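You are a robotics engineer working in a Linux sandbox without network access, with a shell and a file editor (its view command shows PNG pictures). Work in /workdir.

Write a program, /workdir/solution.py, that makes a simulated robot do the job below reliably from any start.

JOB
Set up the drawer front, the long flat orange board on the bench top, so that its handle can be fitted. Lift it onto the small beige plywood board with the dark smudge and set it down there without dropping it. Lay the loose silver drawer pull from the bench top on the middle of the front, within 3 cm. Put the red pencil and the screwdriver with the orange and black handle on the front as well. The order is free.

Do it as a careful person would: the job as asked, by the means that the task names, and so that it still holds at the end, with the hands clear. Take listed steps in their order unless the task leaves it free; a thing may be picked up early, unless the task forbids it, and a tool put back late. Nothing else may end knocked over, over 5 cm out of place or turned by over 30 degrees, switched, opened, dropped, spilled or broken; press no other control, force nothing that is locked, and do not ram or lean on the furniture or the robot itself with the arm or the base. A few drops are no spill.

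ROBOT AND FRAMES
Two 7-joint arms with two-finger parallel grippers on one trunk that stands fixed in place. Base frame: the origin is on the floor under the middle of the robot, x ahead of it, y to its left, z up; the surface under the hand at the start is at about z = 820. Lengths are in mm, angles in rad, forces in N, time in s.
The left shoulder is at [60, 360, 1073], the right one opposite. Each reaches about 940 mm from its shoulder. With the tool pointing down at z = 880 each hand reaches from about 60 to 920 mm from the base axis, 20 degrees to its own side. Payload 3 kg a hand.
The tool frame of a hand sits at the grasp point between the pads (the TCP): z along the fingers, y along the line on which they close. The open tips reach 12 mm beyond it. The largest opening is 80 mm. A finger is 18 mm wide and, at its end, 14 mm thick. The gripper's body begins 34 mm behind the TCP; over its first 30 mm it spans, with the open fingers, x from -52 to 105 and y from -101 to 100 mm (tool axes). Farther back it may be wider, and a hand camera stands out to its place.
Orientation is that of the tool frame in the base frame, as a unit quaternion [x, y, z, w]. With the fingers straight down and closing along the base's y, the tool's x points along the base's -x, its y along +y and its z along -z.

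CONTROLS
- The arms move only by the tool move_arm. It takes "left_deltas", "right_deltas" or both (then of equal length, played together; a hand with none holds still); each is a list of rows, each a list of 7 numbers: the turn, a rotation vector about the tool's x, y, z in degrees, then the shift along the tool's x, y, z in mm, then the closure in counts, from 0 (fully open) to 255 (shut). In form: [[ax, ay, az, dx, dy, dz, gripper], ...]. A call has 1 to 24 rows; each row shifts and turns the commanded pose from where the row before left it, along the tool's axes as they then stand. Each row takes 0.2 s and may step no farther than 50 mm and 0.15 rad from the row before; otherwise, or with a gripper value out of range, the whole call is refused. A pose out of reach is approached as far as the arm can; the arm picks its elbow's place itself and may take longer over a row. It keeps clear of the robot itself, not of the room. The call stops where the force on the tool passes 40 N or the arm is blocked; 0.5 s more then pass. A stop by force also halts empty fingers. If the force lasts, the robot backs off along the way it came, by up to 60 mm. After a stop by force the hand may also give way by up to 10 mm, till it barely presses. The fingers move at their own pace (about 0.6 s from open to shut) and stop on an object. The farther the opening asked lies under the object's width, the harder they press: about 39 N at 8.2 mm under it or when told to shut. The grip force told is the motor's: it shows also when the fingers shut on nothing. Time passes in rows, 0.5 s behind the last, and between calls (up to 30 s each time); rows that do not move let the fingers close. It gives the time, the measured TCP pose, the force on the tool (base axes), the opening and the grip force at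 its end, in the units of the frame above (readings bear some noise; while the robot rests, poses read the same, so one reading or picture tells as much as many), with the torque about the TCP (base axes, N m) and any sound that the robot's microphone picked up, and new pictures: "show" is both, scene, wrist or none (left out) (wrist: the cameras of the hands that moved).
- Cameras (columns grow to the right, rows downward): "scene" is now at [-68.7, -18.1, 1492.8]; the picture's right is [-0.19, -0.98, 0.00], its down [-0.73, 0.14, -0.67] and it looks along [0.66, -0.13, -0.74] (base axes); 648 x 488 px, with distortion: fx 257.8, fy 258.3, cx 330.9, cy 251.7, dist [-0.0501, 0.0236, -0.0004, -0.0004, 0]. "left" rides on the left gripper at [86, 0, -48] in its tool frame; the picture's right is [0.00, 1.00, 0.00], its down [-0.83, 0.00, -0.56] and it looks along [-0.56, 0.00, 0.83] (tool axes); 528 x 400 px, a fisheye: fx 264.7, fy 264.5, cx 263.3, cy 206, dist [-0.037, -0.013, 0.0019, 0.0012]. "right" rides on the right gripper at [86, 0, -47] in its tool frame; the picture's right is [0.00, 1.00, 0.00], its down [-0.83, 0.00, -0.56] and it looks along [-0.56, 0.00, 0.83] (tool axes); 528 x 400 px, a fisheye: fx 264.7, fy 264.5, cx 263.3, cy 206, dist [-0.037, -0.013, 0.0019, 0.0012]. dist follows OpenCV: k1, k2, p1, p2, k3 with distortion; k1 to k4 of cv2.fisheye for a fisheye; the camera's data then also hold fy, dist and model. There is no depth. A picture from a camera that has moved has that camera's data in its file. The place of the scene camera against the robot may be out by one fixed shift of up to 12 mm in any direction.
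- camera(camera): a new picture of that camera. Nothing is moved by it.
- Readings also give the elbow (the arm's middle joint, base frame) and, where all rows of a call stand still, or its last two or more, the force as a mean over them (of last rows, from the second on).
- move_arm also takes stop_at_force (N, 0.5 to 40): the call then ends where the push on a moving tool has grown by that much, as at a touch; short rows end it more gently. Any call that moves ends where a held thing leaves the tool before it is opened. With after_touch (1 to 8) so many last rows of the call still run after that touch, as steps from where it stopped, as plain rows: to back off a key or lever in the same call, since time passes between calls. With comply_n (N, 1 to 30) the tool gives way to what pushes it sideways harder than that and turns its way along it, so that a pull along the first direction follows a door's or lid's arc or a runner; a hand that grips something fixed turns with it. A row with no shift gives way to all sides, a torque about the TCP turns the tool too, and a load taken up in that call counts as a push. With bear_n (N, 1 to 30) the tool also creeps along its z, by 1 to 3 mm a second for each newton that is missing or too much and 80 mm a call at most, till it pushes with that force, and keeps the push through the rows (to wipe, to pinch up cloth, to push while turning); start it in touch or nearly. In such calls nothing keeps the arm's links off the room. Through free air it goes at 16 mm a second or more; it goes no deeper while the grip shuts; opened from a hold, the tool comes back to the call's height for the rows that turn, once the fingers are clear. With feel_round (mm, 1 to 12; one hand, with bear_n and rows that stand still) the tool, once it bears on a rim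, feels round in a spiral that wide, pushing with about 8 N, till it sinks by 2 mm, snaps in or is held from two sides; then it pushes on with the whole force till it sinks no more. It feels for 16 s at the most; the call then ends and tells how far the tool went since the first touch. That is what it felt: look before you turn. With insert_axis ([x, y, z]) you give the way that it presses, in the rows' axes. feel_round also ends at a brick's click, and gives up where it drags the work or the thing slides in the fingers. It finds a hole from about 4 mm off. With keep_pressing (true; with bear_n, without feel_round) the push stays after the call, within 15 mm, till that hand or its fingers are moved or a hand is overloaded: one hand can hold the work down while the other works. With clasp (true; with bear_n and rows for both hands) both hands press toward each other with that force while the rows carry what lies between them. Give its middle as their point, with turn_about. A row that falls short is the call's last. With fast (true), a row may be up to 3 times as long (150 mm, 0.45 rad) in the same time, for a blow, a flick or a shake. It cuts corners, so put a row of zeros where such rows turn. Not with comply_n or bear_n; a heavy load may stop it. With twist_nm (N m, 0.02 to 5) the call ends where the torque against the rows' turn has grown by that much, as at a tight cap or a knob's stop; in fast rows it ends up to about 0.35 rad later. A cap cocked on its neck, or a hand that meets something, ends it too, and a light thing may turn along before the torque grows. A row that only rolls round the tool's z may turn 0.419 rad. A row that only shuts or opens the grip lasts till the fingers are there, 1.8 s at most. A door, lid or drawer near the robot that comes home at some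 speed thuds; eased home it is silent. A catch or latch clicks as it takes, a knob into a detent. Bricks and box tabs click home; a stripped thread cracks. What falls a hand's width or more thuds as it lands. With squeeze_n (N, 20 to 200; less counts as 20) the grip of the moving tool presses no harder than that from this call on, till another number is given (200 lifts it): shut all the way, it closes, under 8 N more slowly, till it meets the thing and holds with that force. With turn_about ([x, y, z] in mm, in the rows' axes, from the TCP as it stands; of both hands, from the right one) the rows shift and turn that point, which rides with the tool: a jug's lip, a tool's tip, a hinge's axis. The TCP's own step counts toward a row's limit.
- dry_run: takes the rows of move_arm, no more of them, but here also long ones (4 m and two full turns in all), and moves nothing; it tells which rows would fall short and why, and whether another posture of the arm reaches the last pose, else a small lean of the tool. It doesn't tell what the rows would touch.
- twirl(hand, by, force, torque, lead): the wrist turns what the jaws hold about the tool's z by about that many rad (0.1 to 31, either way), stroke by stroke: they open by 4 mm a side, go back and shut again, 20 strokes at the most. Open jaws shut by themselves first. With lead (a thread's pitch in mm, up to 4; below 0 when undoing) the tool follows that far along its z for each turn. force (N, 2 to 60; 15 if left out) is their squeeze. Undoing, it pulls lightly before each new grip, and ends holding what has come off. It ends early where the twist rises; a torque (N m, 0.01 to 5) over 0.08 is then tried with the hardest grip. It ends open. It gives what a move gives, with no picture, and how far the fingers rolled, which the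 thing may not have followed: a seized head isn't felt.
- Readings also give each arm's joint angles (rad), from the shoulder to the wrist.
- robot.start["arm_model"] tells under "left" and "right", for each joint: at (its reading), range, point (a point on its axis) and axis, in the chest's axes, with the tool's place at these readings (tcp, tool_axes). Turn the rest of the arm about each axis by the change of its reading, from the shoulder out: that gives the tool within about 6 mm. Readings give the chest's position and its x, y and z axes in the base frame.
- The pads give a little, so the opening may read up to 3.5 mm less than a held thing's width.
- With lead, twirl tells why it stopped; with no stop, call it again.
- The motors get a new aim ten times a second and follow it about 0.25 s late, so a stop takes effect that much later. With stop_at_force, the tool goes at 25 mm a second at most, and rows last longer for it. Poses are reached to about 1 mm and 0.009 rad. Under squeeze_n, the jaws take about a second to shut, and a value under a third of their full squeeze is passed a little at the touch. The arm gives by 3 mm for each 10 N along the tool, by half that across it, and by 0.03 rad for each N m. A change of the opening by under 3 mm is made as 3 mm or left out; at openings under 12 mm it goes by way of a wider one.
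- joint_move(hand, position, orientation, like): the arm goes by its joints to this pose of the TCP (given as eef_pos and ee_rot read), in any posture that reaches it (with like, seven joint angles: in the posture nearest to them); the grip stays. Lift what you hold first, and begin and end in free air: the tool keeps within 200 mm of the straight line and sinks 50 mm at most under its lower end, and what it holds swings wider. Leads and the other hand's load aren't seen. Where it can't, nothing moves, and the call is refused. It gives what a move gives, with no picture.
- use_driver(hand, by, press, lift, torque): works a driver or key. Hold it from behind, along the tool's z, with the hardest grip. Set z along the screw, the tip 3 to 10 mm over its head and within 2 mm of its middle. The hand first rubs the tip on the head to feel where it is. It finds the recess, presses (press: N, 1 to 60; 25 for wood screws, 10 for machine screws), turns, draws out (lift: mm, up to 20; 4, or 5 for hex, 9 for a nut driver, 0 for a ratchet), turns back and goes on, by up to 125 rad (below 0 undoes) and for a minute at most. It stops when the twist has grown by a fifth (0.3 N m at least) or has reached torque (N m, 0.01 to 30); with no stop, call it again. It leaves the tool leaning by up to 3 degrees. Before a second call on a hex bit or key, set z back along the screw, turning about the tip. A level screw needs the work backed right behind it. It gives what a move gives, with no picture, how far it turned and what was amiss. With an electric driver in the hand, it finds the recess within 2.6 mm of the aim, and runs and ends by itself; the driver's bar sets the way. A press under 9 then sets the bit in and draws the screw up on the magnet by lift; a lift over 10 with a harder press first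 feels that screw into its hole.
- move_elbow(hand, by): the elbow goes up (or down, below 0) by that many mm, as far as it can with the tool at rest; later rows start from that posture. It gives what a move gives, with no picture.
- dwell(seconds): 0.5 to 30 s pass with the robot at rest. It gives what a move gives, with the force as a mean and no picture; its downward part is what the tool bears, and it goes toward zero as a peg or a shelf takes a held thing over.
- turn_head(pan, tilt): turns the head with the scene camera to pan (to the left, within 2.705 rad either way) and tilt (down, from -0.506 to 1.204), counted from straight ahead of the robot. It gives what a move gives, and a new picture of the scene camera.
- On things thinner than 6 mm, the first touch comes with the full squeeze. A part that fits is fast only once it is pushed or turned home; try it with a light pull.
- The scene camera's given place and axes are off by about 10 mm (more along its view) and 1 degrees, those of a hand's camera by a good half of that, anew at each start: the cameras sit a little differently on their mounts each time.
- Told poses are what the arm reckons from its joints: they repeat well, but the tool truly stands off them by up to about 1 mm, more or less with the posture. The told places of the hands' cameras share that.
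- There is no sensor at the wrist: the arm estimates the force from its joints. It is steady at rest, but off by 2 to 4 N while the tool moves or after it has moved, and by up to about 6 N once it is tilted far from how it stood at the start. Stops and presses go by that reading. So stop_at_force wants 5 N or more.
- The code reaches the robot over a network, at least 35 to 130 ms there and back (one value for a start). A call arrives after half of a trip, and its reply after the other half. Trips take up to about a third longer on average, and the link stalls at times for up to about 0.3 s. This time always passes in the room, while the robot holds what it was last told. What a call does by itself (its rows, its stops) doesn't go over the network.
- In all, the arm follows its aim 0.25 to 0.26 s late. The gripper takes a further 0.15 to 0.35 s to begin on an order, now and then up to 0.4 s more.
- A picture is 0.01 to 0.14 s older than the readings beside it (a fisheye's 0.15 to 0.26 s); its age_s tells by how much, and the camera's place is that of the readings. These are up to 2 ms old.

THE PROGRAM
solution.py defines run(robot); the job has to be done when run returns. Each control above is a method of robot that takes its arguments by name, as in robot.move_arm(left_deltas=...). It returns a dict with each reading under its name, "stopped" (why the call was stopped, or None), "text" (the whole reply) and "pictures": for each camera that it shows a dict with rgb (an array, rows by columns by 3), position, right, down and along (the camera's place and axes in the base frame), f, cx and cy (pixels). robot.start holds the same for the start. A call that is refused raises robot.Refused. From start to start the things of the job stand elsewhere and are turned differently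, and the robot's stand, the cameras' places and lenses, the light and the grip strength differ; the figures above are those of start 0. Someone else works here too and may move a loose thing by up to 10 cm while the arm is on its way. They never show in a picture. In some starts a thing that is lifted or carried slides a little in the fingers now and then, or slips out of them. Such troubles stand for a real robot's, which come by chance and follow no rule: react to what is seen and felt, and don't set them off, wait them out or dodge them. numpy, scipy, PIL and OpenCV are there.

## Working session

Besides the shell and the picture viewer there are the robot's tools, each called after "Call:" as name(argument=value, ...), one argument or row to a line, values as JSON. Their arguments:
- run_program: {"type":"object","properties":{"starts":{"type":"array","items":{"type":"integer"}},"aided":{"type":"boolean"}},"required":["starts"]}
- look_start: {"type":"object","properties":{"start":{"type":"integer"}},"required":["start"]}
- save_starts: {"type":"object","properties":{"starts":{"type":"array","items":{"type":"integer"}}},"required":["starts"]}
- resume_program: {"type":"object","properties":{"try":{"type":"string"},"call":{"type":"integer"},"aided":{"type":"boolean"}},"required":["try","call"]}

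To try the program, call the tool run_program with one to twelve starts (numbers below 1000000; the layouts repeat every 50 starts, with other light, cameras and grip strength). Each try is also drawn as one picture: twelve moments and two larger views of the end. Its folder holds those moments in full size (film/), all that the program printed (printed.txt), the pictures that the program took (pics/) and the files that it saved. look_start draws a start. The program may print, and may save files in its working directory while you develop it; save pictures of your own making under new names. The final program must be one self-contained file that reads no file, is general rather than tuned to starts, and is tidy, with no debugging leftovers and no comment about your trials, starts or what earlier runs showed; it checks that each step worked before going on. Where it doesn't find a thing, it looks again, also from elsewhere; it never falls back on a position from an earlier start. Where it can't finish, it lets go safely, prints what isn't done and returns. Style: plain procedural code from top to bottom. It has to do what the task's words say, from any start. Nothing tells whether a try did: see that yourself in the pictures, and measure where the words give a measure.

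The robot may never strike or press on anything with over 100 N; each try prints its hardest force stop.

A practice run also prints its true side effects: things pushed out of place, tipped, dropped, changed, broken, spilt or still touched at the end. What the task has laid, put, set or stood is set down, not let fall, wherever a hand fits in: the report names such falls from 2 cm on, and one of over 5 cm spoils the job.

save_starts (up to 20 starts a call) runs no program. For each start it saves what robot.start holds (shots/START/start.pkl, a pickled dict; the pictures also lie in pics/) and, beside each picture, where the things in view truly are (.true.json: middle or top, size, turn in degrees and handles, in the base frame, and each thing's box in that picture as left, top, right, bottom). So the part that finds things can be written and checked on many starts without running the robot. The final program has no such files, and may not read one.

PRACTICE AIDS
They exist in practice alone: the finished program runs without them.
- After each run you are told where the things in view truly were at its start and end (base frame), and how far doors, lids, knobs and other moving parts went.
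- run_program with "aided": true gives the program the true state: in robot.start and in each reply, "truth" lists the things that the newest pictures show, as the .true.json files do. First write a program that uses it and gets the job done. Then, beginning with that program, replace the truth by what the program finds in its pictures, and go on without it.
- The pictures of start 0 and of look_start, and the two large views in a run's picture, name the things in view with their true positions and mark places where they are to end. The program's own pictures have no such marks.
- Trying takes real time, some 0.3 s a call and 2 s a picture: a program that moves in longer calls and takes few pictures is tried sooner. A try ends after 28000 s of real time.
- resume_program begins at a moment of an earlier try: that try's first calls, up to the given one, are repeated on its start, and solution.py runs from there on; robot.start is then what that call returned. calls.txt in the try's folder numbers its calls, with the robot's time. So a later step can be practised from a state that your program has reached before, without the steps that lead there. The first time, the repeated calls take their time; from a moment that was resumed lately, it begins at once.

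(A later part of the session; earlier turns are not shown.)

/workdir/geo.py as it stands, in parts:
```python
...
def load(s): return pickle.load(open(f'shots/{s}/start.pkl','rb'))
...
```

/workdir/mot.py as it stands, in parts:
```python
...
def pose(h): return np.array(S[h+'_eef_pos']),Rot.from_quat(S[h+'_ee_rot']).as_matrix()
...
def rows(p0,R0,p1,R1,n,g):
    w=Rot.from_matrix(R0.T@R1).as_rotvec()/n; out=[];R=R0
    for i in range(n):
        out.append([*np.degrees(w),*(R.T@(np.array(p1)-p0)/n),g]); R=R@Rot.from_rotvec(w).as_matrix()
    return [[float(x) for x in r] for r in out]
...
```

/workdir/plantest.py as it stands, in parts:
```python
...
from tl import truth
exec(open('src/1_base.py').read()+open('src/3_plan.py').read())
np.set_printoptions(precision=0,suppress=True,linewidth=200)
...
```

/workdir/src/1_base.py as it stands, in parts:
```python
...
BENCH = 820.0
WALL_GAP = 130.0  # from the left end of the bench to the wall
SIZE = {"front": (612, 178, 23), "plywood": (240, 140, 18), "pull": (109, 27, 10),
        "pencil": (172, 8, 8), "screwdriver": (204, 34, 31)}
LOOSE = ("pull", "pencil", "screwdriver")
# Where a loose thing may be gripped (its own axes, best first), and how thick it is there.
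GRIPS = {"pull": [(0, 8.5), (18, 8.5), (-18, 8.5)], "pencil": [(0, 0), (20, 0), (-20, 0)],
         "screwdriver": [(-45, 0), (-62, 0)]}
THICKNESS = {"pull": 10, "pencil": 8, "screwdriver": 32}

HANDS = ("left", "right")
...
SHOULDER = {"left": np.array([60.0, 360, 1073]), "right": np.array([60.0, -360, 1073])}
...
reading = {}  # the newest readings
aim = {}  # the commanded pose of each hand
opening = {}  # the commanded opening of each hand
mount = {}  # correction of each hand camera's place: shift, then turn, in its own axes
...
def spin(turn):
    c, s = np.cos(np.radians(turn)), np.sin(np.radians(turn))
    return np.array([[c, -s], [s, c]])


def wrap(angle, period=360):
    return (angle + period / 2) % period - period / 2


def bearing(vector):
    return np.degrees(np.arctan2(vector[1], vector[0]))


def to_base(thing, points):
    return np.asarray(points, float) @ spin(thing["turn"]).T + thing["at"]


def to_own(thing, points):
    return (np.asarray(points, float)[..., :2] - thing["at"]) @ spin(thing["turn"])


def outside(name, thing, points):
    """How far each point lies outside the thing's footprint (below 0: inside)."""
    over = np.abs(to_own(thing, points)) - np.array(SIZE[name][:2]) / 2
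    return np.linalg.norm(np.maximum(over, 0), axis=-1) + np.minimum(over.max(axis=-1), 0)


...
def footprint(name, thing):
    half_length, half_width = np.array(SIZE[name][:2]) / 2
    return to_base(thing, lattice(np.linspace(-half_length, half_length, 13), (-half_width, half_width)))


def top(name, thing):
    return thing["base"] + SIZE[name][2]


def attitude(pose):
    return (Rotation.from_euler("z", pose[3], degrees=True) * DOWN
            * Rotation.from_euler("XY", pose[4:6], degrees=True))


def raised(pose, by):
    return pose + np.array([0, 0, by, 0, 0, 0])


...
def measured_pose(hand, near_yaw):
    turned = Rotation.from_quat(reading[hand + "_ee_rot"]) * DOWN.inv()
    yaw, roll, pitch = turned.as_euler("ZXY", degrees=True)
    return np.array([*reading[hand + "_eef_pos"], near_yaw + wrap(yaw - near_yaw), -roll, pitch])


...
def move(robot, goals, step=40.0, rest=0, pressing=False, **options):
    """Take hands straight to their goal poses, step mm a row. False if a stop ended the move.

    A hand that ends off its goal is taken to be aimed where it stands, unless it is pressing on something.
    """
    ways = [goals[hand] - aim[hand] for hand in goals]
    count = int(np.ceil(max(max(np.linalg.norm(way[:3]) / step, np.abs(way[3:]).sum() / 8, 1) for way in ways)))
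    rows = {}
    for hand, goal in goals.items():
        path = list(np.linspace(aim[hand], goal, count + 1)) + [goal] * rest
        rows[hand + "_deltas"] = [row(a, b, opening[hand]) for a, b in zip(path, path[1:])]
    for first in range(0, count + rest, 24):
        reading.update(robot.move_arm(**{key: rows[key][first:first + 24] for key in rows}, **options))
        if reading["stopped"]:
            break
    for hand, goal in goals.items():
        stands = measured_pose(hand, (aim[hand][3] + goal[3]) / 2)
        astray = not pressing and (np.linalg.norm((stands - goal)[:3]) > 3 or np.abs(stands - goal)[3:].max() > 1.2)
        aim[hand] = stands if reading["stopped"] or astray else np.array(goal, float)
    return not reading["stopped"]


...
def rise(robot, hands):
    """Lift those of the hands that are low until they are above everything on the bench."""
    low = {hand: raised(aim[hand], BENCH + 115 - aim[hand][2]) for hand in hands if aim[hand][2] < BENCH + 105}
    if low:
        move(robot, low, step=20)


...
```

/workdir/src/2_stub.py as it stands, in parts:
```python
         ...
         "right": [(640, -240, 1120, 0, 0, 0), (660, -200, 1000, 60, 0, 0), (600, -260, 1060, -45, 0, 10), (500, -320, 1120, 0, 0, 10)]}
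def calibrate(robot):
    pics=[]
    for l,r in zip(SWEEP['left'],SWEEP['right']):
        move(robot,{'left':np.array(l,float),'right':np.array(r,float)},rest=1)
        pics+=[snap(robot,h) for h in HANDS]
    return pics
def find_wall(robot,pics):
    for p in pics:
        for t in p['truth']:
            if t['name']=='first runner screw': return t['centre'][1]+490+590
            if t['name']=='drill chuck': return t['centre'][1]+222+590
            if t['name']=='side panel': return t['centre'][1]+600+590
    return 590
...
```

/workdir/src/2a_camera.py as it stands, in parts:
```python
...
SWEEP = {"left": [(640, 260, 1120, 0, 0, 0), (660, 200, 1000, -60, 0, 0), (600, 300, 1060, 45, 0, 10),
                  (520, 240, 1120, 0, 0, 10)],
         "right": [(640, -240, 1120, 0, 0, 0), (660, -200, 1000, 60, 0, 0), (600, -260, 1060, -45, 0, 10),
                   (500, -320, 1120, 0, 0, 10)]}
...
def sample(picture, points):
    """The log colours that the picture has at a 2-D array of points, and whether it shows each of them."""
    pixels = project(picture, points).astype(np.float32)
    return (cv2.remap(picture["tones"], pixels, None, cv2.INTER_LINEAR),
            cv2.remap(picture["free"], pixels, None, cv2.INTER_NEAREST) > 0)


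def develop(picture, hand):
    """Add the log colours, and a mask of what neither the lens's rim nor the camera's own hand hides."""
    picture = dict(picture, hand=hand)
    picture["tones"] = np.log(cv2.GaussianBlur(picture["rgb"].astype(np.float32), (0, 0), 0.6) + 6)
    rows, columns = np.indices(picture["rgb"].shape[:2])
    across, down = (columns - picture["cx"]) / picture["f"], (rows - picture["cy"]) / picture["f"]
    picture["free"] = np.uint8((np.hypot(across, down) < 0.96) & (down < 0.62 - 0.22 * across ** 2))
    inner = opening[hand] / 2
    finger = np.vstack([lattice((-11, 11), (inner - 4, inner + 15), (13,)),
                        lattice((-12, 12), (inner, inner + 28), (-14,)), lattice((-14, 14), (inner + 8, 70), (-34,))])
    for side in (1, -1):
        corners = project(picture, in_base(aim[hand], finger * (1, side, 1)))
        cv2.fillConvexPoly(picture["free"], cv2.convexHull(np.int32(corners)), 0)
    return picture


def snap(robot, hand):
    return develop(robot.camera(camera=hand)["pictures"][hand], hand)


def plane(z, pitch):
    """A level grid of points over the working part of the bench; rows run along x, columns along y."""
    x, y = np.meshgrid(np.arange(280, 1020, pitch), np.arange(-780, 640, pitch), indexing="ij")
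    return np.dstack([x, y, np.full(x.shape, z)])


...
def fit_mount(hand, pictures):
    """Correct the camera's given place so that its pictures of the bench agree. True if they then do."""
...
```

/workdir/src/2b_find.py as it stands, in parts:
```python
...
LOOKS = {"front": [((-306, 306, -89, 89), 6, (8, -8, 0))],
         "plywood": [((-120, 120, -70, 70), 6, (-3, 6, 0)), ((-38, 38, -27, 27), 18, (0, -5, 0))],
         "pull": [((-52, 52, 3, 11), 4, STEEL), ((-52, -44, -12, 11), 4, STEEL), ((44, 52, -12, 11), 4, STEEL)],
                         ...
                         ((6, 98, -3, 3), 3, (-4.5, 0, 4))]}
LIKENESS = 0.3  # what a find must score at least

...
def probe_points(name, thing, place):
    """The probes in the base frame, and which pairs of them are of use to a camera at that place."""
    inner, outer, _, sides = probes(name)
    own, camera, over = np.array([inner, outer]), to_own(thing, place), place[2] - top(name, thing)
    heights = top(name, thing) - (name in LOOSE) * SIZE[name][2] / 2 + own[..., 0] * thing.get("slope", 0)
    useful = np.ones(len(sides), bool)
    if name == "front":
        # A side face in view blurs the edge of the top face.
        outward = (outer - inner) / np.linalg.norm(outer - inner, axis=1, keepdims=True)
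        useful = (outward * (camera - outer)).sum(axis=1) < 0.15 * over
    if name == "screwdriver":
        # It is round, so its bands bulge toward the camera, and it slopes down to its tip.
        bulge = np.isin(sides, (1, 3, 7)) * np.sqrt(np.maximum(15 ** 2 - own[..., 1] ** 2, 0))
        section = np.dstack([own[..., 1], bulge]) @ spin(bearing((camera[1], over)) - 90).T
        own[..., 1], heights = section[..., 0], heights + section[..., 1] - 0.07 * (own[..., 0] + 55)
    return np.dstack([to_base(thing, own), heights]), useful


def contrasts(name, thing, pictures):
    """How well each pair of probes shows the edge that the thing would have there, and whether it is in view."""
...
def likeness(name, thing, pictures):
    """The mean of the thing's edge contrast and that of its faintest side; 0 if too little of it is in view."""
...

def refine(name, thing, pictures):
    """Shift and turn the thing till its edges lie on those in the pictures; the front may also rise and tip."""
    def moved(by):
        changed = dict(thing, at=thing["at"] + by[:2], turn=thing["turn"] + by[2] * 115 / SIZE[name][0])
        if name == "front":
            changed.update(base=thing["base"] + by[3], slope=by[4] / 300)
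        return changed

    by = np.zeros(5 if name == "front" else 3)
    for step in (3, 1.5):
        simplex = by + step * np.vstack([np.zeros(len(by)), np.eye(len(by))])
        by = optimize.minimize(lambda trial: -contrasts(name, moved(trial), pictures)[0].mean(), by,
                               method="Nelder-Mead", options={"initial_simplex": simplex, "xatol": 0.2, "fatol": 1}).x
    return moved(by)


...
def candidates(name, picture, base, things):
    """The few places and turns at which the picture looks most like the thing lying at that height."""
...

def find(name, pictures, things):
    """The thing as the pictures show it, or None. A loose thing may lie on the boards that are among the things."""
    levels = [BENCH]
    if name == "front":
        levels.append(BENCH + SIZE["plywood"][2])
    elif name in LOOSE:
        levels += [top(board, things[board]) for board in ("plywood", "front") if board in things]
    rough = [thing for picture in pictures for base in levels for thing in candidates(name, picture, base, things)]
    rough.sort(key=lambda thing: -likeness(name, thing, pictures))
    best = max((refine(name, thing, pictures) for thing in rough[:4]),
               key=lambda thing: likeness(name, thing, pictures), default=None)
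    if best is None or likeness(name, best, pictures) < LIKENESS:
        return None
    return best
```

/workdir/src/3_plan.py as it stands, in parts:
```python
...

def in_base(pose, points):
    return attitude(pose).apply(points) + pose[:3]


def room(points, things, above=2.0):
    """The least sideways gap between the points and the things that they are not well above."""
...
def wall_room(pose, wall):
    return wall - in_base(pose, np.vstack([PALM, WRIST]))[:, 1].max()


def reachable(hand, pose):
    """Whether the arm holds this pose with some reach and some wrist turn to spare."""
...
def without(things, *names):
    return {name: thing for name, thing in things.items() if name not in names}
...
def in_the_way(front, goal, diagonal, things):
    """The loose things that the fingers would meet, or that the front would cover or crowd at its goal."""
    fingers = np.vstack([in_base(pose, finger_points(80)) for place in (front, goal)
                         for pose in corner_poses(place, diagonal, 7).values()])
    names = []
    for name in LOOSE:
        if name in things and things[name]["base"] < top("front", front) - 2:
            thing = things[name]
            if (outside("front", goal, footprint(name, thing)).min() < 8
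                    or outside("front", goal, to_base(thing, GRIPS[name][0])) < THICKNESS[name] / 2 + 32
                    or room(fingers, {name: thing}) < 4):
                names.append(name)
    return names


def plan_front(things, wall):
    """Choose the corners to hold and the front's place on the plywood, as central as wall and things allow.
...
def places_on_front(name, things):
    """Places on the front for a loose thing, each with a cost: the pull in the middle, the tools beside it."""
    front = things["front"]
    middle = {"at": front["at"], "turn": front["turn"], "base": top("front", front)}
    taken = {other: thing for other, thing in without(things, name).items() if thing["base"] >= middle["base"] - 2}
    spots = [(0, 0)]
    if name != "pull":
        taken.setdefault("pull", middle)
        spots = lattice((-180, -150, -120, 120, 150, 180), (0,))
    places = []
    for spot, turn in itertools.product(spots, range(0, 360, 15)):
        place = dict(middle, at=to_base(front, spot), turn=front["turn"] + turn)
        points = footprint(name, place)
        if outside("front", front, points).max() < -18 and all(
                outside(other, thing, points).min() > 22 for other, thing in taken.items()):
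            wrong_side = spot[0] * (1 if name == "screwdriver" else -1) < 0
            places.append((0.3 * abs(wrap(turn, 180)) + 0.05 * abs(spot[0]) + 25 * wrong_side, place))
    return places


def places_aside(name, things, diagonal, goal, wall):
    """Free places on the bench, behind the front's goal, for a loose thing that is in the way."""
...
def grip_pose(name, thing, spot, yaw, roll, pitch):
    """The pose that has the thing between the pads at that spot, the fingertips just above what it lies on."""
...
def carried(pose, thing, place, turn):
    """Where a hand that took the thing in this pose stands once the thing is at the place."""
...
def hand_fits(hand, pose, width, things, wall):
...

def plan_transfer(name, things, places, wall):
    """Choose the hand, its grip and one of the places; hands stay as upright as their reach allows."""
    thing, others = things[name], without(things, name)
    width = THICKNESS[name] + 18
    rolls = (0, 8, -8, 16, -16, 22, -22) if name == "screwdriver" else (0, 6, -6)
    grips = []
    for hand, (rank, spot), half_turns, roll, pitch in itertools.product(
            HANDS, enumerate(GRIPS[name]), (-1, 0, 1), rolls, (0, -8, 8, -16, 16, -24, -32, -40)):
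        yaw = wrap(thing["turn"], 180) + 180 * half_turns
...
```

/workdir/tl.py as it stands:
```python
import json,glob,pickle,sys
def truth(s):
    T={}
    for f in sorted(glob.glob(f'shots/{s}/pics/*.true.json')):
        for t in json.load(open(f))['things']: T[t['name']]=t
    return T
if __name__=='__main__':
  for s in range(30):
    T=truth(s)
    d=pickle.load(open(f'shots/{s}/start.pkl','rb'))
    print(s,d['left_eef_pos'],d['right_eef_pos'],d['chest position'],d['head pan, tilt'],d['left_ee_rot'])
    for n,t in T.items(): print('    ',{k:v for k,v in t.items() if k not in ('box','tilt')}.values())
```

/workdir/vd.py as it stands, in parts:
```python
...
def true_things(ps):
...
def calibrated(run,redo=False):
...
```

View /workdir/v/a.png

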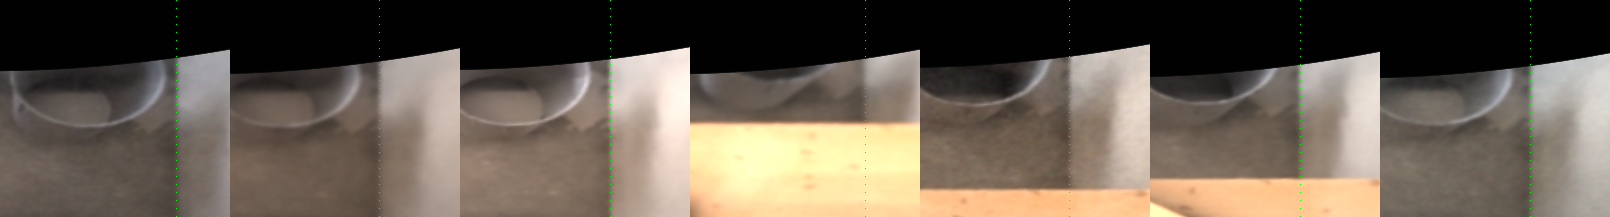

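```bash
cd /workdir && python3 - <<'E'
s=open('src/2a_camera.py').read()
s=s.replace('''    picture["tones"] = np.log(cv2.GaussianBlur(picture["rgb"].astype(np.float32), (0, 0), 0.6) + 6)
''','''    colours = picture["rgb"].astype(np.float32)
    # Where red is overexposed, it is guessed from green and blue.
    red, green, blue = np.moveaxis(colours, 2, 0)
    colours[..., 0] = np.where(red > 251, np.maximum(red, green * (green / (blue + 1)) ** 1.25), red)
    picture["tones"] = np.log(cv2.GaussianBlur(colours, (0, 0), 0.6) + 6)
''')
s+='''def calibrate(robot):
    """Look at the bench from several poses and correct both hand cameras. Gives the pictures, or None."""
    pictures = []
    for lift in (0, 30):
        for poses in SWEEP:
            pictures += look_from(robot, [raised(pose, lift) for pose in poses])
        if all(fit_mount(hand, [picture for picture in pictures if picture["hand"] == hand]) for hand in HANDS):
            return pictures
    return None


'''
a=s.index('SWEEP = '); b=s.index('def eye')
s=s[:a]+'''SWEEP = [((640, 260, 1120, 0, 0, 0), (640, -240, 1120, 0, 0, 0)),
         ((660, 200, 1000, -60, 0, 0), (660, -200, 1000, 60, 0, 0)),
         ((600, 300, 1060, 45, 0, 10), (600, -260, 1060, -45, 0, 10)),
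         ((520, 240, 1120, 0, 0, 10), (500, -320, 1120, 0, 0, 10))]


'''+s[b:]
s=s.replace('''def plane(z''','''def look_from(robot, poses):
    """Take the left and the right hand to these two poses and give a picture from each."""
    rise(robot, HANDS)
    opening.update(left=80, right=80)
    move(robot, {hand: np.array(pose, float) for hand, pose in zip(HANDS, poses)}, rest=2)
    return [snap(robot, hand) for hand in HANDS]


def plane(z''')
open('src/2a_camera.py','w').write(s)

s=open('src/2b_find.py').read()
s=s.replace("6, (-3, 6, 0))","6, (-1, 9, -4.5))")
s=s.replace('LIKENESS = 0.3  # what a find must score at least','''LIKENESS = {"front": 0.32, "plywood": 0.42, "pull": 0.32, "pencil": 0.48, "screwdriver": 0.36}  # needed for a find
VIEWS = [((430, 180, 1130, 0, 0, 12), (430, -330, 1130, 0, 0, 12)),
         ((670, 280, 1110, 0, 0, 8), (630, -100, 1070, 0, 0, 8)),
         ((600, 80, 1040, 0, 0, 10), (620, -400, 1080, 0, 0, 10)),
         ((560, 380, 1100, 0, 0, 14), (480, -120, 1060, 0, 0, 12)),
         ((740, 330, 1080, 0, 0, 18), (720, -80, 1080, 0, 0, 18))]''')
a=s.index('def find(')
s=s[:a]+'''def find(name, pictures, things):
    """The thing as the pictures show it, or None. A loose thing may lie on the boards that are among the things."""
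    levels = [BENCH]
    if name == "front":
        levels.append(BENCH + SIZE["plywood"][2])
    elif name in LOOSE:
        levels += [top(board, things[board]) for board in ("plywood", "front") if board in things]
    rough = [thing for picture in pictures for base in levels for thing in candidates(name, picture, base, things)]
    rough = sorted(rough, key=lambda thing: -contrasts(name, thing, pictures)[0].mean())[:8]
    if name in things:
        rough.append(things[name])
    best = max((refine(name, thing, pictures, tipping=name == "front") for thing in rough),
               key=lambda thing: likeness(name, thing, pictures), default=None)
    if best is None or likeness(name, best, pictures) < LIKENESS[name]:
        return None
    level = min(levels, key=lambda base: abs(base - best["base"]))
    if name == "front" and abs(best["slope"]) < 0.03:
        best = refine(name, dict(best, base=level, slope=0), pictures)
    return best


def find_wall(pictures):
    """The y of the wall on the left, from where the bench's wood gives way to grey; or None."""
    for picture in pictures:
        grid = plane(BENCH, 2.0)[160:335, 540:]
        tones, shown = sample(picture, grid)
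        warmth = tones[..., 0] - tones[..., 2]
        fall = np.median((warmth[:, :-4] - warmth[:, 4:]) * (shown[:, :-4] & shown[:, 4:]), axis=0)
        if picture["hand"] == "left" and fall.max() > 0.1:
            return grid[0, fall.argmax() + 2, 1] + WALL_GAP
    return None


def survey(robot, known):
    """Look from one pair of poses after another till all things are seen. Gives those that were."""
    pictures, things = [], {}
    for count, poses in enumerate(VIEWS, 1):
        pictures += look_from(robot, poses)
        for name in ("front", "plywood") if count == 1 else SIZE:
            if name in things:
                continue
            if name == "plywood" and name in known and covers(things.get("front"), known[name]):
                things[name] = known[name]
            elif seen := find(name, pictures, {**known, **things}):
                things[name] = seen
        if len(things) == len(SIZE):
            break
    return things


def covers(front, plywood):
    """Whether the front lies on the plywood, which it then hides."""
    return front is not None and front["base"] > BENCH + 9 and outside("front", front, plywood["at"]) < 0


'''
s=s.replace('''def refine(name, thing, pictures):
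    """Shift and turn the thing till its edges lie on those in the pictures; the front may also rise and tip."""''','''def refine(name, thing, pictures, tipping=False):
    """Shift and turn the thing till its edges lie on those in the pictures; with tipping it may also rise and tip."""''').replace('''        if name == "front":
            changed.update''','''        if tipping:
            changed.update''').replace('5 if name == "front" else 3','5 if tipping else 3')
open('src/2b_find.py','w').write(s)
s=open('src/1_base.py').read()
s=s.replace("[(0, 8.5), (18, 8.5), (-18, 8.5)]","[(0, 7), (18, 7), (-18, 7)]").replace("WALL_GAP = 130.0","WALL_GAP = 126.0")
open('src/1_base.py','w').write(s)
E
cat > t_find.py <<'E'
import vd
from vd import *
TH=dict(LIKENESS); LIKENESS.update({k:-1 for k in LIKENESS})
for run in sys.argv[1:]:
    P=calibrated(run); G=[]
    for p in P:
        if G and G[-1][-1]['n']==p['n']-1: G[-1].append(p)
        else: G.append([p])
    K={}; print(run,find_wall(P[:8]))
    for gi,g in enumerate(G):
        T=true_things(g); K.update(T)
        if 0<gi<4 or (gi>8 and len(g)==2 and gi<len(G)-1): continue
        out=[]; t0=time.time()
        for n in SIZE:
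            if n not in K or (n=='plywood' and K['front']['base']>821) or (len(g)==1 and n not in LOOSE): continue
            f=find(n,g,K if 'set_front' in g[0]['who'] else without(K,n)); tl=likeness(n,K[n],g)
            if f is None: out.append('%s none'%n[:3]); continue
            e=to_own(K[n],f['at']); a=wrap(f['turn']-K[n]['turn'],360 if n in('pull','screwdriver') else 180); l=likeness(n,f,g)
            if np.linalg.norm(e)>15 or abs(a)>10: out.append('%s FALSE %.2f(%.2f)@%d,%d'%(n[:3],l,tl,*f['at']))
            else: out.append('%s %.2f %.1f %.1f %.1f'%(n[:3],l,*e,a)+(' LEVEL' if f['base']!=K[n]['base'] else ''))
        print(run[5:],g[0]['who'].split('/')[0][:5],' | '.join(out),flush=True)
E
export OMP_NUM_THREADS=1 OPENBLAS_NUM_THREADS=1
(python3 t_find.py runs/013_start{2,3,4} > v/o1.txt 2>&1 &  python3 t_find.py runs/013_start{5,7,13}  > v/o2.txt 2>&1; wait); cat v/o1.txt v/o2.txt | sed 's/^01._start//; s/[a-z]* FALSE 0\.[01].(-*0\.[01].)@[-0-9,]*/-/g' | grep -v trans
```

```text
runs/013_start2 646.0
2 calib - | ply FALSE 0.34(0.00)@694,-586 | pul 0.44 0.1 -1.7 -0.2 | pen 0.68 6.7 -1.0 0.0 | scr 0.63 -1.5 1.0 -0.6
2 w fro 0.58 1.6 -0.8 0.6 | ply 0.64 0.6 1.1 -0.4 | pul 0.43 -0.3 -1.5 -0.2 | pen 0.60 4.8 -1.0 -0.0 | scr 0.56 -2.3 0.5 -0.1
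2 set_f fro FALSE 0.20(0.00)@391,-653 | ply 0.58 1.7 1.4 -0.2 | pul 0.42 -1.0 0.1 0.5 | pen FALSE 0.45(0.00)@693,194 | -
2 w fro 0.60 0.4 -1.3 0.1 | pul 0.43 0.0 -1.2 -0.2 | pen 0.61 4.9 -1.1 0.0 | scr 0.54 -2.1 1.0 -0.3
2 w fro 0.60 -1.5 -1.2 0.2 | pul 0.42 0.7 -1.2 -0.1 | pen 0.63 4.2 1.4 -0.4 | scr 0.56 -0.5 0.3 -0.2
2 w fro 0.60 -0.5 -1.1 0.0 | pul 0.43 0.4 -1.4 -0.0 | pen 0.63 4.2 1.0 -0.6 | scr 0.70 -1.0 1.9 -0.4
runs/013_start3 594.0
3 calib - | ply FALSE 0.24(0.33)@744,-635 | pul 0.46 -1.5 -1.4 0.5 | pen 0.74 5.6 1.4 0.1 | scr 0.74 -0.9 -2.1 0.5
3 w fro 0.65 1.8 -0.3 0.4 | ply 0.69 -0.7 0.0 -0.4 | pul 0.34 -1.9 -0.0 0.3 | pen 0.68 4.8 1.5 0.1 | scr 0.73 -1.2 -2.1 0.5
3 set_f - | ply 0.65 -1.0 -0.4 -0.5 | pul 0.26 1.0 0.6 -0.0 | pen FALSE 0.55(0.49)@654,194 | scr 0.67 -3.1 -0.4 3.7
3 w fro 0.70 1.2 0.7 -0.6 | pul 0.34 -1.8 -0.3 -0.4 | pen 0.68 4.8 1.5 -0.1 | scr 0.73 -0.9 -1.4 0.4
3 w fro 0.70 0.1 0.9 -0.6 | pul 0.60 1.7 -2.0 -0.4 | pen 0.67 4.3 2.4 -0.1 | scr 0.73 -0.0 -1.5 0.3
3 w fro 0.71 -0.7 1.4 -0.7 | pul 0.61 2.1 -2.4 -0.7 | pen 0.70 4.0 1.4 0.3 | scr 0.67 0.7 0.4 -0.5
runs/013_start4 596.0
4 calib fro 0.00 0.3 -2.4 0.1 | ply FALSE 0.29(0.00)@744,-640 | pul 0.40 -0.5 0.3 0.1 | pen 0.76 7.5 0.1 0.0 | scr 0.67 -4.6 -0.6 -0.8
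4 w fro 0.57 -0.9 -0.9 0.0 | ply 0.73 0.2 -1.4 -0.2 | pul 0.33 -0.9 0.8 0.2 | pen 0.67 7.8 0.1 -0.0 | scr 0.62 -4.9 -0.1 -0.7
4 set_f - | ply 0.58 0.4 -1.6 0.2 | pul 0.32 2.1 5.6 -0.2 | pen 0.34 6.5 2.7 0.3 | scr FALSE 0.21(0.00)@371,-154
4 w fro 0.71 -0.7 -1.4 0.5 | pul 0.28 -1.0 1.4 0.1 | pen 0.66 8.4 0.7 -0.0 | scr 0.60 -6.3 -0.2 -0.9
4 w fro 0.71 -0.1 -0.8 0.3 | pul 0.66 0.2 -0.8 -1.0 | pen 0.66 8.0 -0.2 -0.2 | scr 0.62 -6.8 0.3 -1.2
4 w fro 0.71 -1.4 -1.1 -0.3 | pul 0.66 0.7 -0.4 -0.5 | pen 0.70 6.4 0.7 -0.1 | scr 0.69 -1.0 -0.7 0.6
runs/013_start5 596.0
5 calib - | ply 0.60 -1.3 -0.1 0.3 | pul 0.21 -0.9 -1.9 0.9 | pen 0.67 5.7 -1.2 0.1 | scr 0.55 -1.3 -0.4 -0.3
5 w fro 0.66 1.5 0.9 0.0 | ply 0.67 -1.3 -0.4 0.1 | pul 0.22 -0.2 -3.6 0.5 | pen 0.57 5.8 -1.7 -0.6 | scr 0.41 0.1 -1.1 -0.1
5 set_f - | ply 0.67 0.4 0.3 0.1 | - | pen 0.42 3.0 0.1 -0.5 | -
5 w fro 0.66 0.9 0.1 0.3 | pul 0.23 0.2 -2.7 0.6 | pen 0.57 5.1 -1.2 -0.3 | scr 0.43 0.7 -0.4 0.0
5 w fro 0.66 1.2 0.4 0.2 | pul 0.25 -0.2 -3.2 0.5 | pen 0.52 5.6 -0.6 0.7 | scr 0.43 1.0 -0.8 -0.3
5 w fro 0.68 0.9 0.6 0.3 | pul FALSE 0.23(0.14)@590,303 | pen 0.56 5.1 -0.9 0.8 | scr 0.72 -1.7 -1.0 -0.5
runs/013_start7 648.0
7 calib - | ply FALSE 0.32(0.00)@695,-585 | pul 0.41 -1.1 -2.0 0.2 | pen 0.69 6.4 -0.6 -0.2 | scr 0.63 -1.7 1.1 -0.6
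7 w fro 0.52 -2.4 -1.0 -0.0 | ply 0.74 0.5 1.3 0.1 | pul 0.35 -1.7 -1.7 0.4 | pen 0.70 5.3 -1.0 0.1 | scr 0.60 -1.3 1.4 -0.7
7 set_f fro FALSE 0.23(0.00)@372,-279 | ply 0.57 1.6 -1.3 -0.1 | pul 0.22 -2.7 0.9 0.3 | pen FALSE 0.23(0.00)@733,-498 | scr FALSE 0.17(-0.26)@305,-121
7 w fro 0.63 1.8 0.4 0.1 | pul 0.38 -1.5 -1.9 0.2 | pen 0.67 3.7 -0.5 0.0 | scr 0.58 -0.0 1.8 -0.1
7 w fro 0.64 1.2 1.2 0.2 | pul 0.68 -1.0 -3.2 0.3 | pen 0.69 4.8 -1.1 -0.2 | scr 0.58 -1.0 2.3 -0.5
7 w fro 0.64 0.5 0.8 0.3 | pul 0.66 -0.3 -2.8 0.2 | pen 0.69 5.6 -0.6 0.5 | scr 0.52 0.6 1.4 -0.0
runs/013_start13 596.0
13 calib - | ply 0.72 -0.1 0.9 -0.1 | pul 0.43 -1.0 -0.6 0.3 | pen 0.73 5.1 -0.0 0.1 | scr 0.60 -2.5 0.6 -0.8
13 w fro 0.47 0.3 -1.6 -0.1 | ply 0.72 -1.5 1.0 -0.1 | pul 0.36 -2.1 0.8 0.3 | pen 0.66 4.8 1.9 -0.1 | scr 0.55 -1.2 -1.3 -1.6
13 set_f - | ply 0.49 0.3 0.1 0.0 | pul 0.50 -1.4 1.6 0.4 | pen 0.67 4.0 -0.6 1.2 | -
13 w fro 0.67 1.7 -0.3 0.2 | pul 0.36 -1.9 -1.1 0.8 | pen 0.67 4.4 -1.1 -0.2 | scr 0.55 -3.9 2.4 -1.7
13 w fro 0.67 0.9 -0.4 0.1 | pul 0.62 0.6 -0.5 0.2 | pen 0.65 5.4 -1.1 0.3 | scr 0.56 -4.5 2.2 -1.6
13 w fro 0.70 -0.3 -0.2 0.5 | pul 0.64 0.6 -0.9 0.5 | pen 0.72 5.5 1.7 0.7 | scr 0.49 -2.4 0.9 -0.5
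```

```bash
cd /workdir && python3 - <<'E'
from tl import truth
import collections
D=collections.defaultdict(list)
for s in range(30):
    for n,t in truth(s).items(): D[n].append((s,*t['centre'][:2]))
for n,v in D.items(): print(n,len(v),v[:9] if len(v)<30 or n not in('pencil',) else '')
E
cat > offs.py <<'E'
from vd import *
out={}
for s in range(30):
    d=pickle.load(open(f'shots/{s}/start.pkl','rb')); reading.update(d)
    for h in HANDS: mount[h]=np.zeros(6); opening[h]=80; aim[h]=measured_pose(h,0)
    w=find_wall([develop(d['pictures']['left'],'left')]); out[s]=w
print(out); pickle.dump({s:646 if w>620 else 596 for s,w in out.items()},open('walls.pkl','wb'))
E
python3 offs.py
```

```text
taped drawer front 30 [(0, 520.0, -330.0), (1, 520.0, -280.0), (2, 473.0, -362.0), (3, 470.0, -330.0), (4, 517.0, -312.0), (5, 520.0, -330.0), (6, 554.0, -352.0), (7, 420.0, -280.0), (8, 561.0, -316.0)]
plywood board 30 [(0, 556.0, 193.0), (1, 534.0, 190.0), (2, 487.0, 135.0), (3, 492.0, 136.0), (4, 505.0, 258.0), (5, 591.0, 170.0), (6, 530.0, 150.0), (7, 498.0, 246.0), (8, 558.0, 162.0)]
drawer pull 30 [(0, 747.0, -58.0), (1, 699.0, -36.0), (2, 599.0, 56.0), (3, 654.0, -112.0), (4, 690.0, -78.0), (5, 795.0, 21.0), (6, 751.0, -92.0), (7, 653.0, -70.0), (8, 694.0, -210.0)]
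pencil 30 
cross screwdriver 30 [(0, 870.0, 331.0), (1, 823.0, 451.0), (2, 782.0, 328.0), (3, 737.0, 345.0), (4, 753.0, 436.0), (5, 787.0, 383.0), (6, 765.0, 408.0), (7, 729.0, 331.0), (8, 850.0, 397.0)]
first runner screw 7 [(2, 695.0, -440.0), (7, 695.0, -440.0), (9, 795.0, -490.0), (13, 795.0, -490.0), (16, 695.0, -490.0), (19, 745.0, -490.0), (25, 695.0, -440.0)]
drill chuck 7 [(7, 1008.0, -172.0), (16, 1008.0, -222.0), (19, 1058.0, -222.0), (20, 1058.0, -172.0), (23, 1108.0, -172.0), (25, 1008.0, -172.0), (27, 1058.0, -222.0)]
side panel 3 [(7, 695.0, -550.0), (19, 745.0, -600.0), (20, 745.0, -550.0)]
second runner screw 3 [(7, 695.0, -570.0), (19, 745.0, -620.0), (20, 745.0, -570.0)]
third runner screw 1 [(20, 745.0, -645.0)]
cleat 1 [(20, 910.0, -540.0)]
{0: np.float64(586.0), 1: np.float64(650.0), 2: np.float64(642.0), 3: np.float64(594.0), 4: np.float64(594.0), 5: np.float64(598.0), 6: np.float64(590.0), 7: np.float64(648.0), 8: np.float64(590.0), 9: np.float64(606.0), 10: np.float64(588.0), 11: np.float64(600.0), 12: np.float64(596.0), 13: np.float64(592.0), 14: None, 15: np.float64(586.0), 16: None, 17: np.float64(596.0), 18: np.float64(648.0), 19: np.float64(592.0), 20: np.float64(640.0), 21: np.float64(600.0), 22: np.float64(594.0), 23: None, 24: np.float64(590.0), 25: np.float64(652.0), 26: np.float64(598.0), 27: np.float64(592.0), 28: np.float64(612.0), 29: np.float64(636.0)}Traceback (most recent call last):
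  File "/workdir/offs.py", line 7, in <module>
    print(out); pickle.dump({s:646 if w>620 else 596 for s,w in out.items()},open('walls.pkl','wb'))
                                      ^^^^^
TypeError: '>' not supported between instances of 'NoneType' and 'int'
```

```bash
cd /workdir && cat > plantest.py <<'E'
import sys,time,numpy as np,collections
from tl import truth
exec(open('src/1_base.py').read()+open('src/3_plan.py').read())
np.set_printoptions(precision=0,suppress=True,linewidth=200)
TN={'front':'taped drawer front','plywood':'plywood board','pull':'drawer pull','pencil':'pencil','screwdriver':'cross screwdriver'}
def layout(s):
    T=truth(s); th={}
    for n,k in TN.items():
        t=T[k]; th[n]={'at':np.array(t['centre'][:2],float),'turn':t['yaw']%180 if n=='front' else t['yaw'],'base':820.}
    return th,646 if s in(1,2,7,14,18,20,23,25,29) else 596
def free(n,t,th,wall,gap=6):
    return all(min(outside(o,th[o],footprint(n,t)).min(),outside(n,t,footprint(o,th[o])).min())>gap for o in th if o!=n) and t['at'][1]<wall-126-25
def jitter(th,wall,rng):
    for n,r,a in(('plywood',20,180),('pull',30,0),('pencil',30,180),('screwdriver',20,180)):
        for _ in range(50):
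            t=dict(th[n],at=th[n]['at']+rng.uniform(-r,r,2),turn=th[n]['turn']+rng.uniform(-a,a))
            if free(n,t,th,wall,20): th[n]=t;break
def show(th): return ' '.join('%s %s %d'%(n[:3],t['at'],t['turn']) for n,t in th.items())
def apply(n,th,p):
    t=th[n]; turn=p['put'][3]-p['take'][3]; th[n]=dict(at=p['put'][:2]+spin(turn)@(t['at']-p['take'][:2]),turn=t['turn']+turn,base=t['base']+p['put'][2]-p['take'][2])
    return '%s %s r%d p%d'%(n[:3],p['hand'][0],*p['take'][4:])
def job(th,wall,rng=None):
    out=[]
    for _ in range(4):
        p=plan_front(th,wall)
        if p is None: return out+['FAIL front']
        d,goal,bl=p
        if not bl: break
        for n in bl:
            q=plan_transfer(n,th,places_aside(n,th,d,goal,wall),wall)
            if q: out.append('aside '+apply(n,th,q)); break
        else: return out+['FAIL aside %s'%bl]
    out.append('front d%d %s %d'%(d,goal['at']-th['plywood']['at'],goal['turn']-90)); th['front']=goal
    if rng:
        n=LOOSE[rng.integers(3)]
        for _ in range(50):
            t=dict(th[n],at=th[n]['at']+spin(rng.uniform(0,360))[:,0]*rng.uniform(40,80),turn=th[n]['turn']+rng.uniform(-20,20))
            if free(n,t,th,wall): th[n]=t; out.append('moved '+n); break
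    left=list(LOOSE)
    while left:
        for n in left:
            q=plan_transfer(n,th,places_on_front(n,th),wall)
            if q: out.append(apply(n,th,q)); left.remove(n); break
        else: return out+['FAIL %s'%left]
    return out
if __name__=='__main__':
  mode=sys.argv[1]; bad=0; N=int(sys.argv[2])
  for k in range(N):
    th,wall=layout(k%30); rng=np.random.default_rng(k); t=time.time()
    if 'j' in mode: jitter(th,wall,rng)
    o=job(th,wall,rng if 'm' in mode else None); f='FAIL' in o[-1]; bad+=f
    if f or 'v' in mode: print(k,wall,'%.1fs'%(time.time()-t),' | '.join(o),show(th) if f else '',flush=True)
  print('bad',bad,N)
E
export OMP_NUM_THREADS=1 OPENBLAS_NUM_THREADS=1
(python3 plantest.py v 30 > v/o1.txt; python3 plantest.py m 90 >> v/o1.txt ) & python3 plantest.py j 120 > v/o2.txt; wait; cat v/o1.txt v/o2.txt
```

```text
0 596 0.0s front d1 [0. 0.] 0 | pul r r0 p0 | pen l r0 p0 | scr l r0 p0 
1 646 0.0s front d1 [0. 0.] 0 | pul l r0 p0 | pen l r0 p0 | scr l r0 p-16 
2 646 0.2s front d-1 [-8.  0.] 0 | pen l r0 p0 | scr l r0 p0 | FAIL ['pull'] fro [479. 135.] 90 ply [487. 135.] -90 pul [599.  56.] -90 pen [479. -45.] -90 scr [479. 315.] -90
3 596 0.0s front d1 [0. 0.] 0 | pul l r0 p0 | pen l r0 p0 | scr l r0 p0 
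4 596 0.2s front d1 [  0. -48.] 8 | pul l r0 p0 | pen l r0 p0 | scr l r0 p0 
5 596 0.1s front d1 [0. 0.] 4 | pen l r0 p0 | scr l r0 p0 | FAIL ['pull'] fro [591. 170.] 94 ply [591. 170.] 3 pul [795.  21.] -90 pen [604. -10.] -86 scr [578. 350.] -86
6 596 0.0s front d1 [0. 0.] 0 | pul r r0 p0 | pen l r0 p0 | scr l r0 p0 
7 646 0.0s front d1 [0. 0.] 0 | pul l r0 p0 | pen l r0 p0 | scr l r0 p0 
8 596 0.0s front d1 [0. 0.] 0 | pul r r0 p0 | pen l r0 p0 | scr l r8 p0 
9 596 0.0s front d1 [0. 0.] 0 | pul r r0 p0 | pen l r0 p0 | scr l r0 p0 
10 596 0.0s front d1 [0. 0.] 0 | pul l r0 p-16 | pen l r0 p0 | scr l r0 p0 
11 596 0.0s front d1 [0. 0.] 0 | pul r r0 p0 | pen l r0 p0 | scr l r0 p0 
12 596 0.0s front d1 [0. 0.] 0 | pul l r0 p0 | pen l r0 p0 | scr l r0 p0 
13 596 0.1s front d-1 [0. 0.] -24 | pul l r0 p-8 | pen l r0 p0 | scr l r8 p0 
14 646 0.0s front d1 [0. 0.] -8 | pul l r0 p0 | pen l r0 p0 | scr l r0 p0 
15 596 0.0s front d1 [0. 0.] 0 | pul r r0 p0 | pen l r0 p0 | scr l r0 p0 
16 596 0.0s front d-1 [0. 0.] 0 | pul r r0 p0 | pen l r0 p0 | scr l r0 p0 
17 596 0.1s front d1 [-8.  0.] -4 | pul r r0 p0 | pen l r0 p0 | scr l r0 p0 
18 646 0.0s front d-1 [0. 0.] 0 | pul l r0 p0 | pen l r0 p0 | scr l r0 p0 
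19 596 0.0s front d1 [0. 0.] 0 | pul l r0 p0 | pen l r0 p0 | scr l r0 p0 
20 646 0.0s front d1 [0. 0.] 0 | pul r r0 p0 | pen l r0 p0 | scr l r0 p0 
21 596 0.0s front d1 [0. 0.] 0 | pul r r0 p0 | pen l r0 p0 | scr l r0 p-16 
22 596 0.0s front d1 [0. 0.] 4 | pul l r0 p0 | pen l r0 p0 | scr l r0 p0 
23 646 0.1s front d1 [0. 0.] 16 | pul l r0 p0 | pen l r0 p0 | scr l r0 p0 
24 596 0.0s front d-1 [0. 0.] -12 | pul l r0 p0 | pen l r0 p0 | scr l r0 p0 
25 646 0.0s front d1 [0. 0.] -4 | pul l r0 p0 | pen l r0 p0 | scr l r0 p0 
26 596 0.0s front d1 [0. 0.] 0 | pul l r0 p0 | pen l r0 p0 | scr l r0 p0 
27 596 0.0s front d-1 [0. 0.] -16 | pul l r0 p0 | pen l r0 p0 | scr l r0 p0 
28 596 0.0s front d-1 [0. 0.] -12 | pul l r0 p-16 | pen l r0 p0 | scr l r0 p-8 
29 646 0.0s front d1 [0. 0.] 0 | pul l r0 p0 | pen l r0 p0 | scr l r0 p0 
bad 2 30
2 646 0.2s front d-1 [-8.  0.] 0 | moved screwdriver | pen l r0 p0 | scr l r0 p0 | FAIL ['pull'] fro [479. 135.] 90 ply [487. 135.] -90 pul [599.  56.] -90 pen [479. -45.] -90 scr [479. 315.] -90
5 596 0.1s front d1 [0. 0.] 4 | moved screwdriver | pen l r0 p0 | scr l r0 p0 | FAIL ['pull'] fro [591. 170.] 94 ply [591. 170.] 3 pul [795.  21.] -90 pen [604. -10.] -86 scr [578. 350.] -86
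8 596 0.1s front d1 [0. 0.] 0 | moved screwdriver | pul r r0 p0 | pen l r0 p0 | FAIL ['screwdriver'] fro [558. 162.] 90 ply [558. 162.] 86 pul [558. 162.] -90 pen [558. -18.] 90 scr [903. 393.] -97
32 646 0.2s front d-1 [-8.  0.] 0 | moved screwdriver | pen l r0 p0 | scr l r0 p0 | FAIL ['pull'] fro [479. 135.] 90 ply [487. 135.] -90 pul [599.  56.] -90 pen [479. -45.] -90 scr [479. 315.] -89
35 596 0.1s front d1 [0. 0.] 4 | moved pull | pen l r0 p0 | scr l r0 p0 | FAIL ['pull'] fro [591. 170.] 94 ply [591. 170.] 3 pul [828.  44.] -91 pen [604. -10.] -86 scr [578. 350.] -86
62 646 0.2s front d-1 [-8.  0.] 0 | moved pencil | pen l r0 p0 | scr l r0 p0 | FAIL ['pull'] fro [479. 135.] 90 ply [487. 135.] -90 pul [599.  56.] -90 pen [479. -45.] -90 scr [479. 315.] -90
bad 6 90
2 646 0.2s front d1 [0. 0.] 0 | pen l r0 p0 | scr l r0 p0 | FAIL ['pull'] fro [484. 142.] 90 ply [484. 142.] -117 pul [607.  84.] -90 pen [484. -38.] -89 scr [484. 322.] -90
35 596 0.1s front d1 [0. 0.] 0 | pen l r0 p0 | scr l r0 p-8 | FAIL ['pull'] fro [585. 168.] 90 ply [585. 168.] 159 pul [822.  -3.] -90 pen [585. -12.] -270 scr [585. 348.] -89
62 646 0.2s front d-1 [0. 0.] 0 | pen l r0 p0 | scr l r0 p0 | FAIL ['pull'] fro [479. 143.] 90 ply [479. 143.] 63 pul [600.  78.] -90 pen [479. -37.] -89 scr [479. 323.] -90
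95 596 0.1s front d1 [0. 0.] 4 | pen l r0 p0 | scr l r0 p0 | FAIL ['pull'] fro [593. 187.] 94 ply [593. 187.] -95 pul [788.  16.] -90 pen [605.   7.] -86 scr [580. 366.] -86
bad 4 120
```

```bash
cd /workdir && python3 - <<'E'
s=open('src/1_base.py').read()
a=s.index('# Where a loose thing may be gripped'); b=s.index('THICKNESS =')
s=s[:a]+'''# Where a loose thing may be gripped: x, y and the hand's turn in its own axes, and what that grip costs.
GRIPS = {"pull": [(0, 7, 0, 0), (18, 7, 0, 12), (-18, 7, 0, 12), (48, -10, 90, 60), (-48, -10, 90, 60)],
         "pencil": [(0, 0, 0, 0), (20, 0, 0, 12), (-20, 0, 0, 12), (45, 0, 0, 50), (-45, 0, 0, 50)],
         "screwdriver": [(-45, 0, 0, 0), (-62, 0, 0, 12)]}
'''+s[b:]
s=s.replace('''THICKNESS = {"pull": 10, "pencil": 8, "screwdriver": 32}''','''THICKNESS = {"pull": 10, "pencil": 8, "screwdriver": 32}  # between the pads''')
s=s.replace('''        reading.update(robot.move_arm(**{key: rows[key][first:first + 24] for key in rows}, **options))
''','''        try:
            reading.update(robot.move_arm(**{key: rows[key][first:first + 24] for key in rows}, **options))
        except robot.Refused as refusal:
            print("A move was refused:", refusal)
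            reading["stopped"] = "refused"
''')
s=s.replace('''def raised(pose, by):''','''def in_base(pose, points):
    return attitude(pose).apply(points) + pose[:3]


def raised(pose, by):''')
open('src/1_base.py','w').write(s)

s=open('src/3_plan.py').read()
s=s.replace('''def in_base(pose, points):
    return attitude(pose).apply(points) + pose[:3]


''','')
s=s.replace('''to_base(thing, GRIPS[name][0])) < THICKNESS[name] / 2 + 32''','''to_base(thing, GRIPS[name][0][:2])) < THICKNESS[name] / 2 + 44''')
s=s.replace('''            places.append((0.3 * abs(wrap(turn, 180)) + 0.05 * abs(spot[0]) + 25 * wrong_side, place))''','''            leverage = np.linalg.norm(to_base(place, GRIPS[name][0][:2]) - things["plywood"]["at"])
            places.append((0.3 * abs(wrap(turn, 180)) + 0.12 * leverage + 25 * wrong_side, place))''')
a=s.index('def plan_transfer')
s=s[:a]+'''def grip_choices(name, thing):
    """All ways to take a loose thing, cheapest first: upright and with room between the pads is best."""
    rolls = (0, 8, -8, 16, -16, 22, -22) if name == "screwdriver" else (0, 6, -6)
    choices = []
    for hand, (*spot, turn, cost), half_turns, roll, pitch, play in itertools.product(
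            HANDS, GRIPS[name], (-1, 0, 1), rolls, (0, -8, 8, -16, 16, -24, -32, -40), (18, 10)):
        yaw = wrap(thing["turn"] + turn, 180) + 180 * half_turns
        twist = abs(yaw - bearing(thing["at"] - SHOULDER[hand][:2]))
        cost += (15 * (hand == "right") + 0.1 * twist + 0.8 * abs(pitch) + 4 * (18 - play)
                 + (1.5 if name == "screwdriver" else 4) * abs(roll))
        if twist < 160:
            choices.append((cost, hand, THICKNESS[name] + play, spot, yaw, roll, pitch))
    return sorted(choices)


def plan_transfer(name, things, places, wall):
    """Choose the hand, its grip and one of the places; None if no way is free and within reach."""
    thing, others = things[name], without(things, name)
    best, least = None, np.inf
    for cost, hand, width, *grip in grip_choices(name, thing):
        if cost + min((entry[0] for entry in places), default=np.inf) >= least:
            break
        take = grip_pose(name, thing, *grip)
        if not hand_fits(hand, take, width, others, wall):
            continue
        load = attitude(take).inv().apply(np.insert(footprint(name, thing), 2, thing["base"], axis=1) - take[:3])
        for place_cost, place in places:
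            turn = wrap(place["turn"] - thing["turn"])
            put = carried(take, thing, place, turn)
            total = cost + place_cost + 0.08 * abs(turn)
            if total < least and hand_fits(hand, put, width, others, wall) and all(
                    wall_room(pose, wall) > 12 and in_base(pose, load)[:, 1].max() < wall - 15
                    and reachable(hand, pose) for pose in np.linspace(take, put, 12)):
                best, least = {"hand": hand, "take": take, "put": put, "load": load, "width": width}, total
    return best


'''
open('src/3_plan.py','w').write(s)
E
export OMP_NUM_THREADS=1 OPENBLAS_NUM_THREADS=1
(python3 plantest.py v 30 > v/o1.txt; python3 plantest.py m 300 >> v/o1.txt ) & python3 plantest.py j 300 > v/o2.txt; wait; cat v/o1.txt v/o2.txt
```

```text
0 596 0.1s front d1 [0. 0.] 0 | pul r r0 p0 | pen l r0 p0 | scr l r0 p0 
1 646 0.0s front d1 [0. 0.] 0 | pul l r0 p0 | pen l r0 p0 | scr l r0 p-16 
2 646 0.1s front d1 [-8.  0.] -12 | pul l r0 p0 | pen l r0 p0 | scr l r0 p0 
3 596 0.0s front d1 [0. 0.] 0 | pul l r0 p0 | pen l r0 p0 | scr l r0 p0 
4 596 0.3s front d1 [  0. -48.] 8 | pul l r0 p0 | pen l r0 p0 | scr l r0 p0 
5 596 0.1s front d1 [0. 0.] 4 | pul l r0 p0 | pen l r0 p0 | scr l r0 p0 
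6 596 0.0s front d1 [0. 0.] 0 | pul r r0 p0 | pen l r0 p0 | scr l r0 p0 
7 646 0.0s front d1 [0. 0.] 0 | pul l r0 p0 | pen l r0 p0 | scr l r0 p0 
8 596 0.1s front d1 [0. 0.] 0 | pul r r0 p0 | pen l r0 p0 | scr l r8 p0 
9 596 0.0s front d1 [0. 0.] 0 | pul r r0 p0 | pen l r0 p0 | scr l r0 p0 
10 596 0.1s front d1 [0. 0.] 0 | pul l r0 p-16 | pen l r0 p0 | scr l r0 p0 
11 596 0.0s front d1 [0. 0.] 0 | pul r r0 p0 | pen l r0 p0 | scr l r0 p0 
12 596 0.1s front d1 [0. 0.] 0 | pul l r0 p0 | pen l r0 p0 | scr l r0 p0 
13 596 0.1s front d-1 [0. 0.] -24 | pul l r0 p-8 | pen l r0 p0 | scr l r8 p0 
14 646 0.0s front d1 [0. 0.] -8 | pul l r0 p0 | pen l r0 p0 | scr l r0 p0 
15 596 0.0s front d1 [0. 0.] 0 | pul r r0 p0 | pen l r0 p0 | scr l r0 p0 
16 596 0.1s front d-1 [0. 0.] 0 | pul r r0 p0 | pen l r0 p0 | scr l r0 p0 
17 596 0.1s front d1 [-8.  0.] -4 | pul r r0 p0 | pen l r0 p0 | scr l r0 p0 
18 646 0.0s front d-1 [0. 0.] 0 | pul l r0 p0 | pen l r0 p0 | scr l r0 p0 
19 596 0.0s front d1 [0. 0.] 0 | pul l r0 p0 | pen l r0 p0 | scr l r0 p0 
20 646 0.0s front d1 [0. 0.] 0 | pul r r0 p0 | pen l r0 p0 | scr l r0 p0 
21 596 0.0s front d1 [0. 0.] 0 | pul r r0 p0 | pen l r0 p0 | scr l r0 p-16 
22 596 0.1s front d1 [0. 0.] 4 | pul l r0 p0 | pen l r0 p0 | scr l r0 p0 
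23 646 0.1s front d-1 [0. 0.] -16 | pul l r0 p0 | pen l r0 p0 | scr l r0 p0 
24 596 0.1s front d-1 [0. 0.] -12 | pul l r0 p0 | pen l r0 p0 | scr l r0 p0 
25 646 0.0s front d1 [0. 0.] -4 | pul l r0 p0 | pen l r0 p0 | scr l r0 p0 
26 596 0.0s front d1 [0. 0.] 0 | pul l r0 p0 | pen l r0 p0 | scr l r0 p0 
27 596 0.1s front d-1 [0. 0.] -16 | pul l r0 p0 | pen l r0 p0 | scr l r0 p0 
28 596 0.1s front d-1 [0. 0.] -12 | pul l r0 p-16 | pen l r0 p0 | scr l r0 p-8 
29 646 0.0s front d1 [0. 0.] 0 | pul l r0 p0 | pen l r0 p0 | scr l r0 p0 
bad 0 30
91 646 0.1s front d1 [0. 0.] 0 | moved screwdriver | pul l r0 p0 | pen l r0 p0 | FAIL ['screwdriver'] fro [534. 190.] 90 ply [534. 190.] -110 pul [534. 190.] -90 pen [534.  10.] 90 scr [885. 412.] -178
bad 1 300
155 596 0.5s front d1 [-8.  0.] 20 | pen l r0 p0 | scr l r0 p0 | FAIL ['pull'] fro [575. 183.] 110 ply [583. 183.] -46 pul [804.   6.] -90 pen [637.  14.] -249 scr [514. 352.] 79
bad 1 300
```

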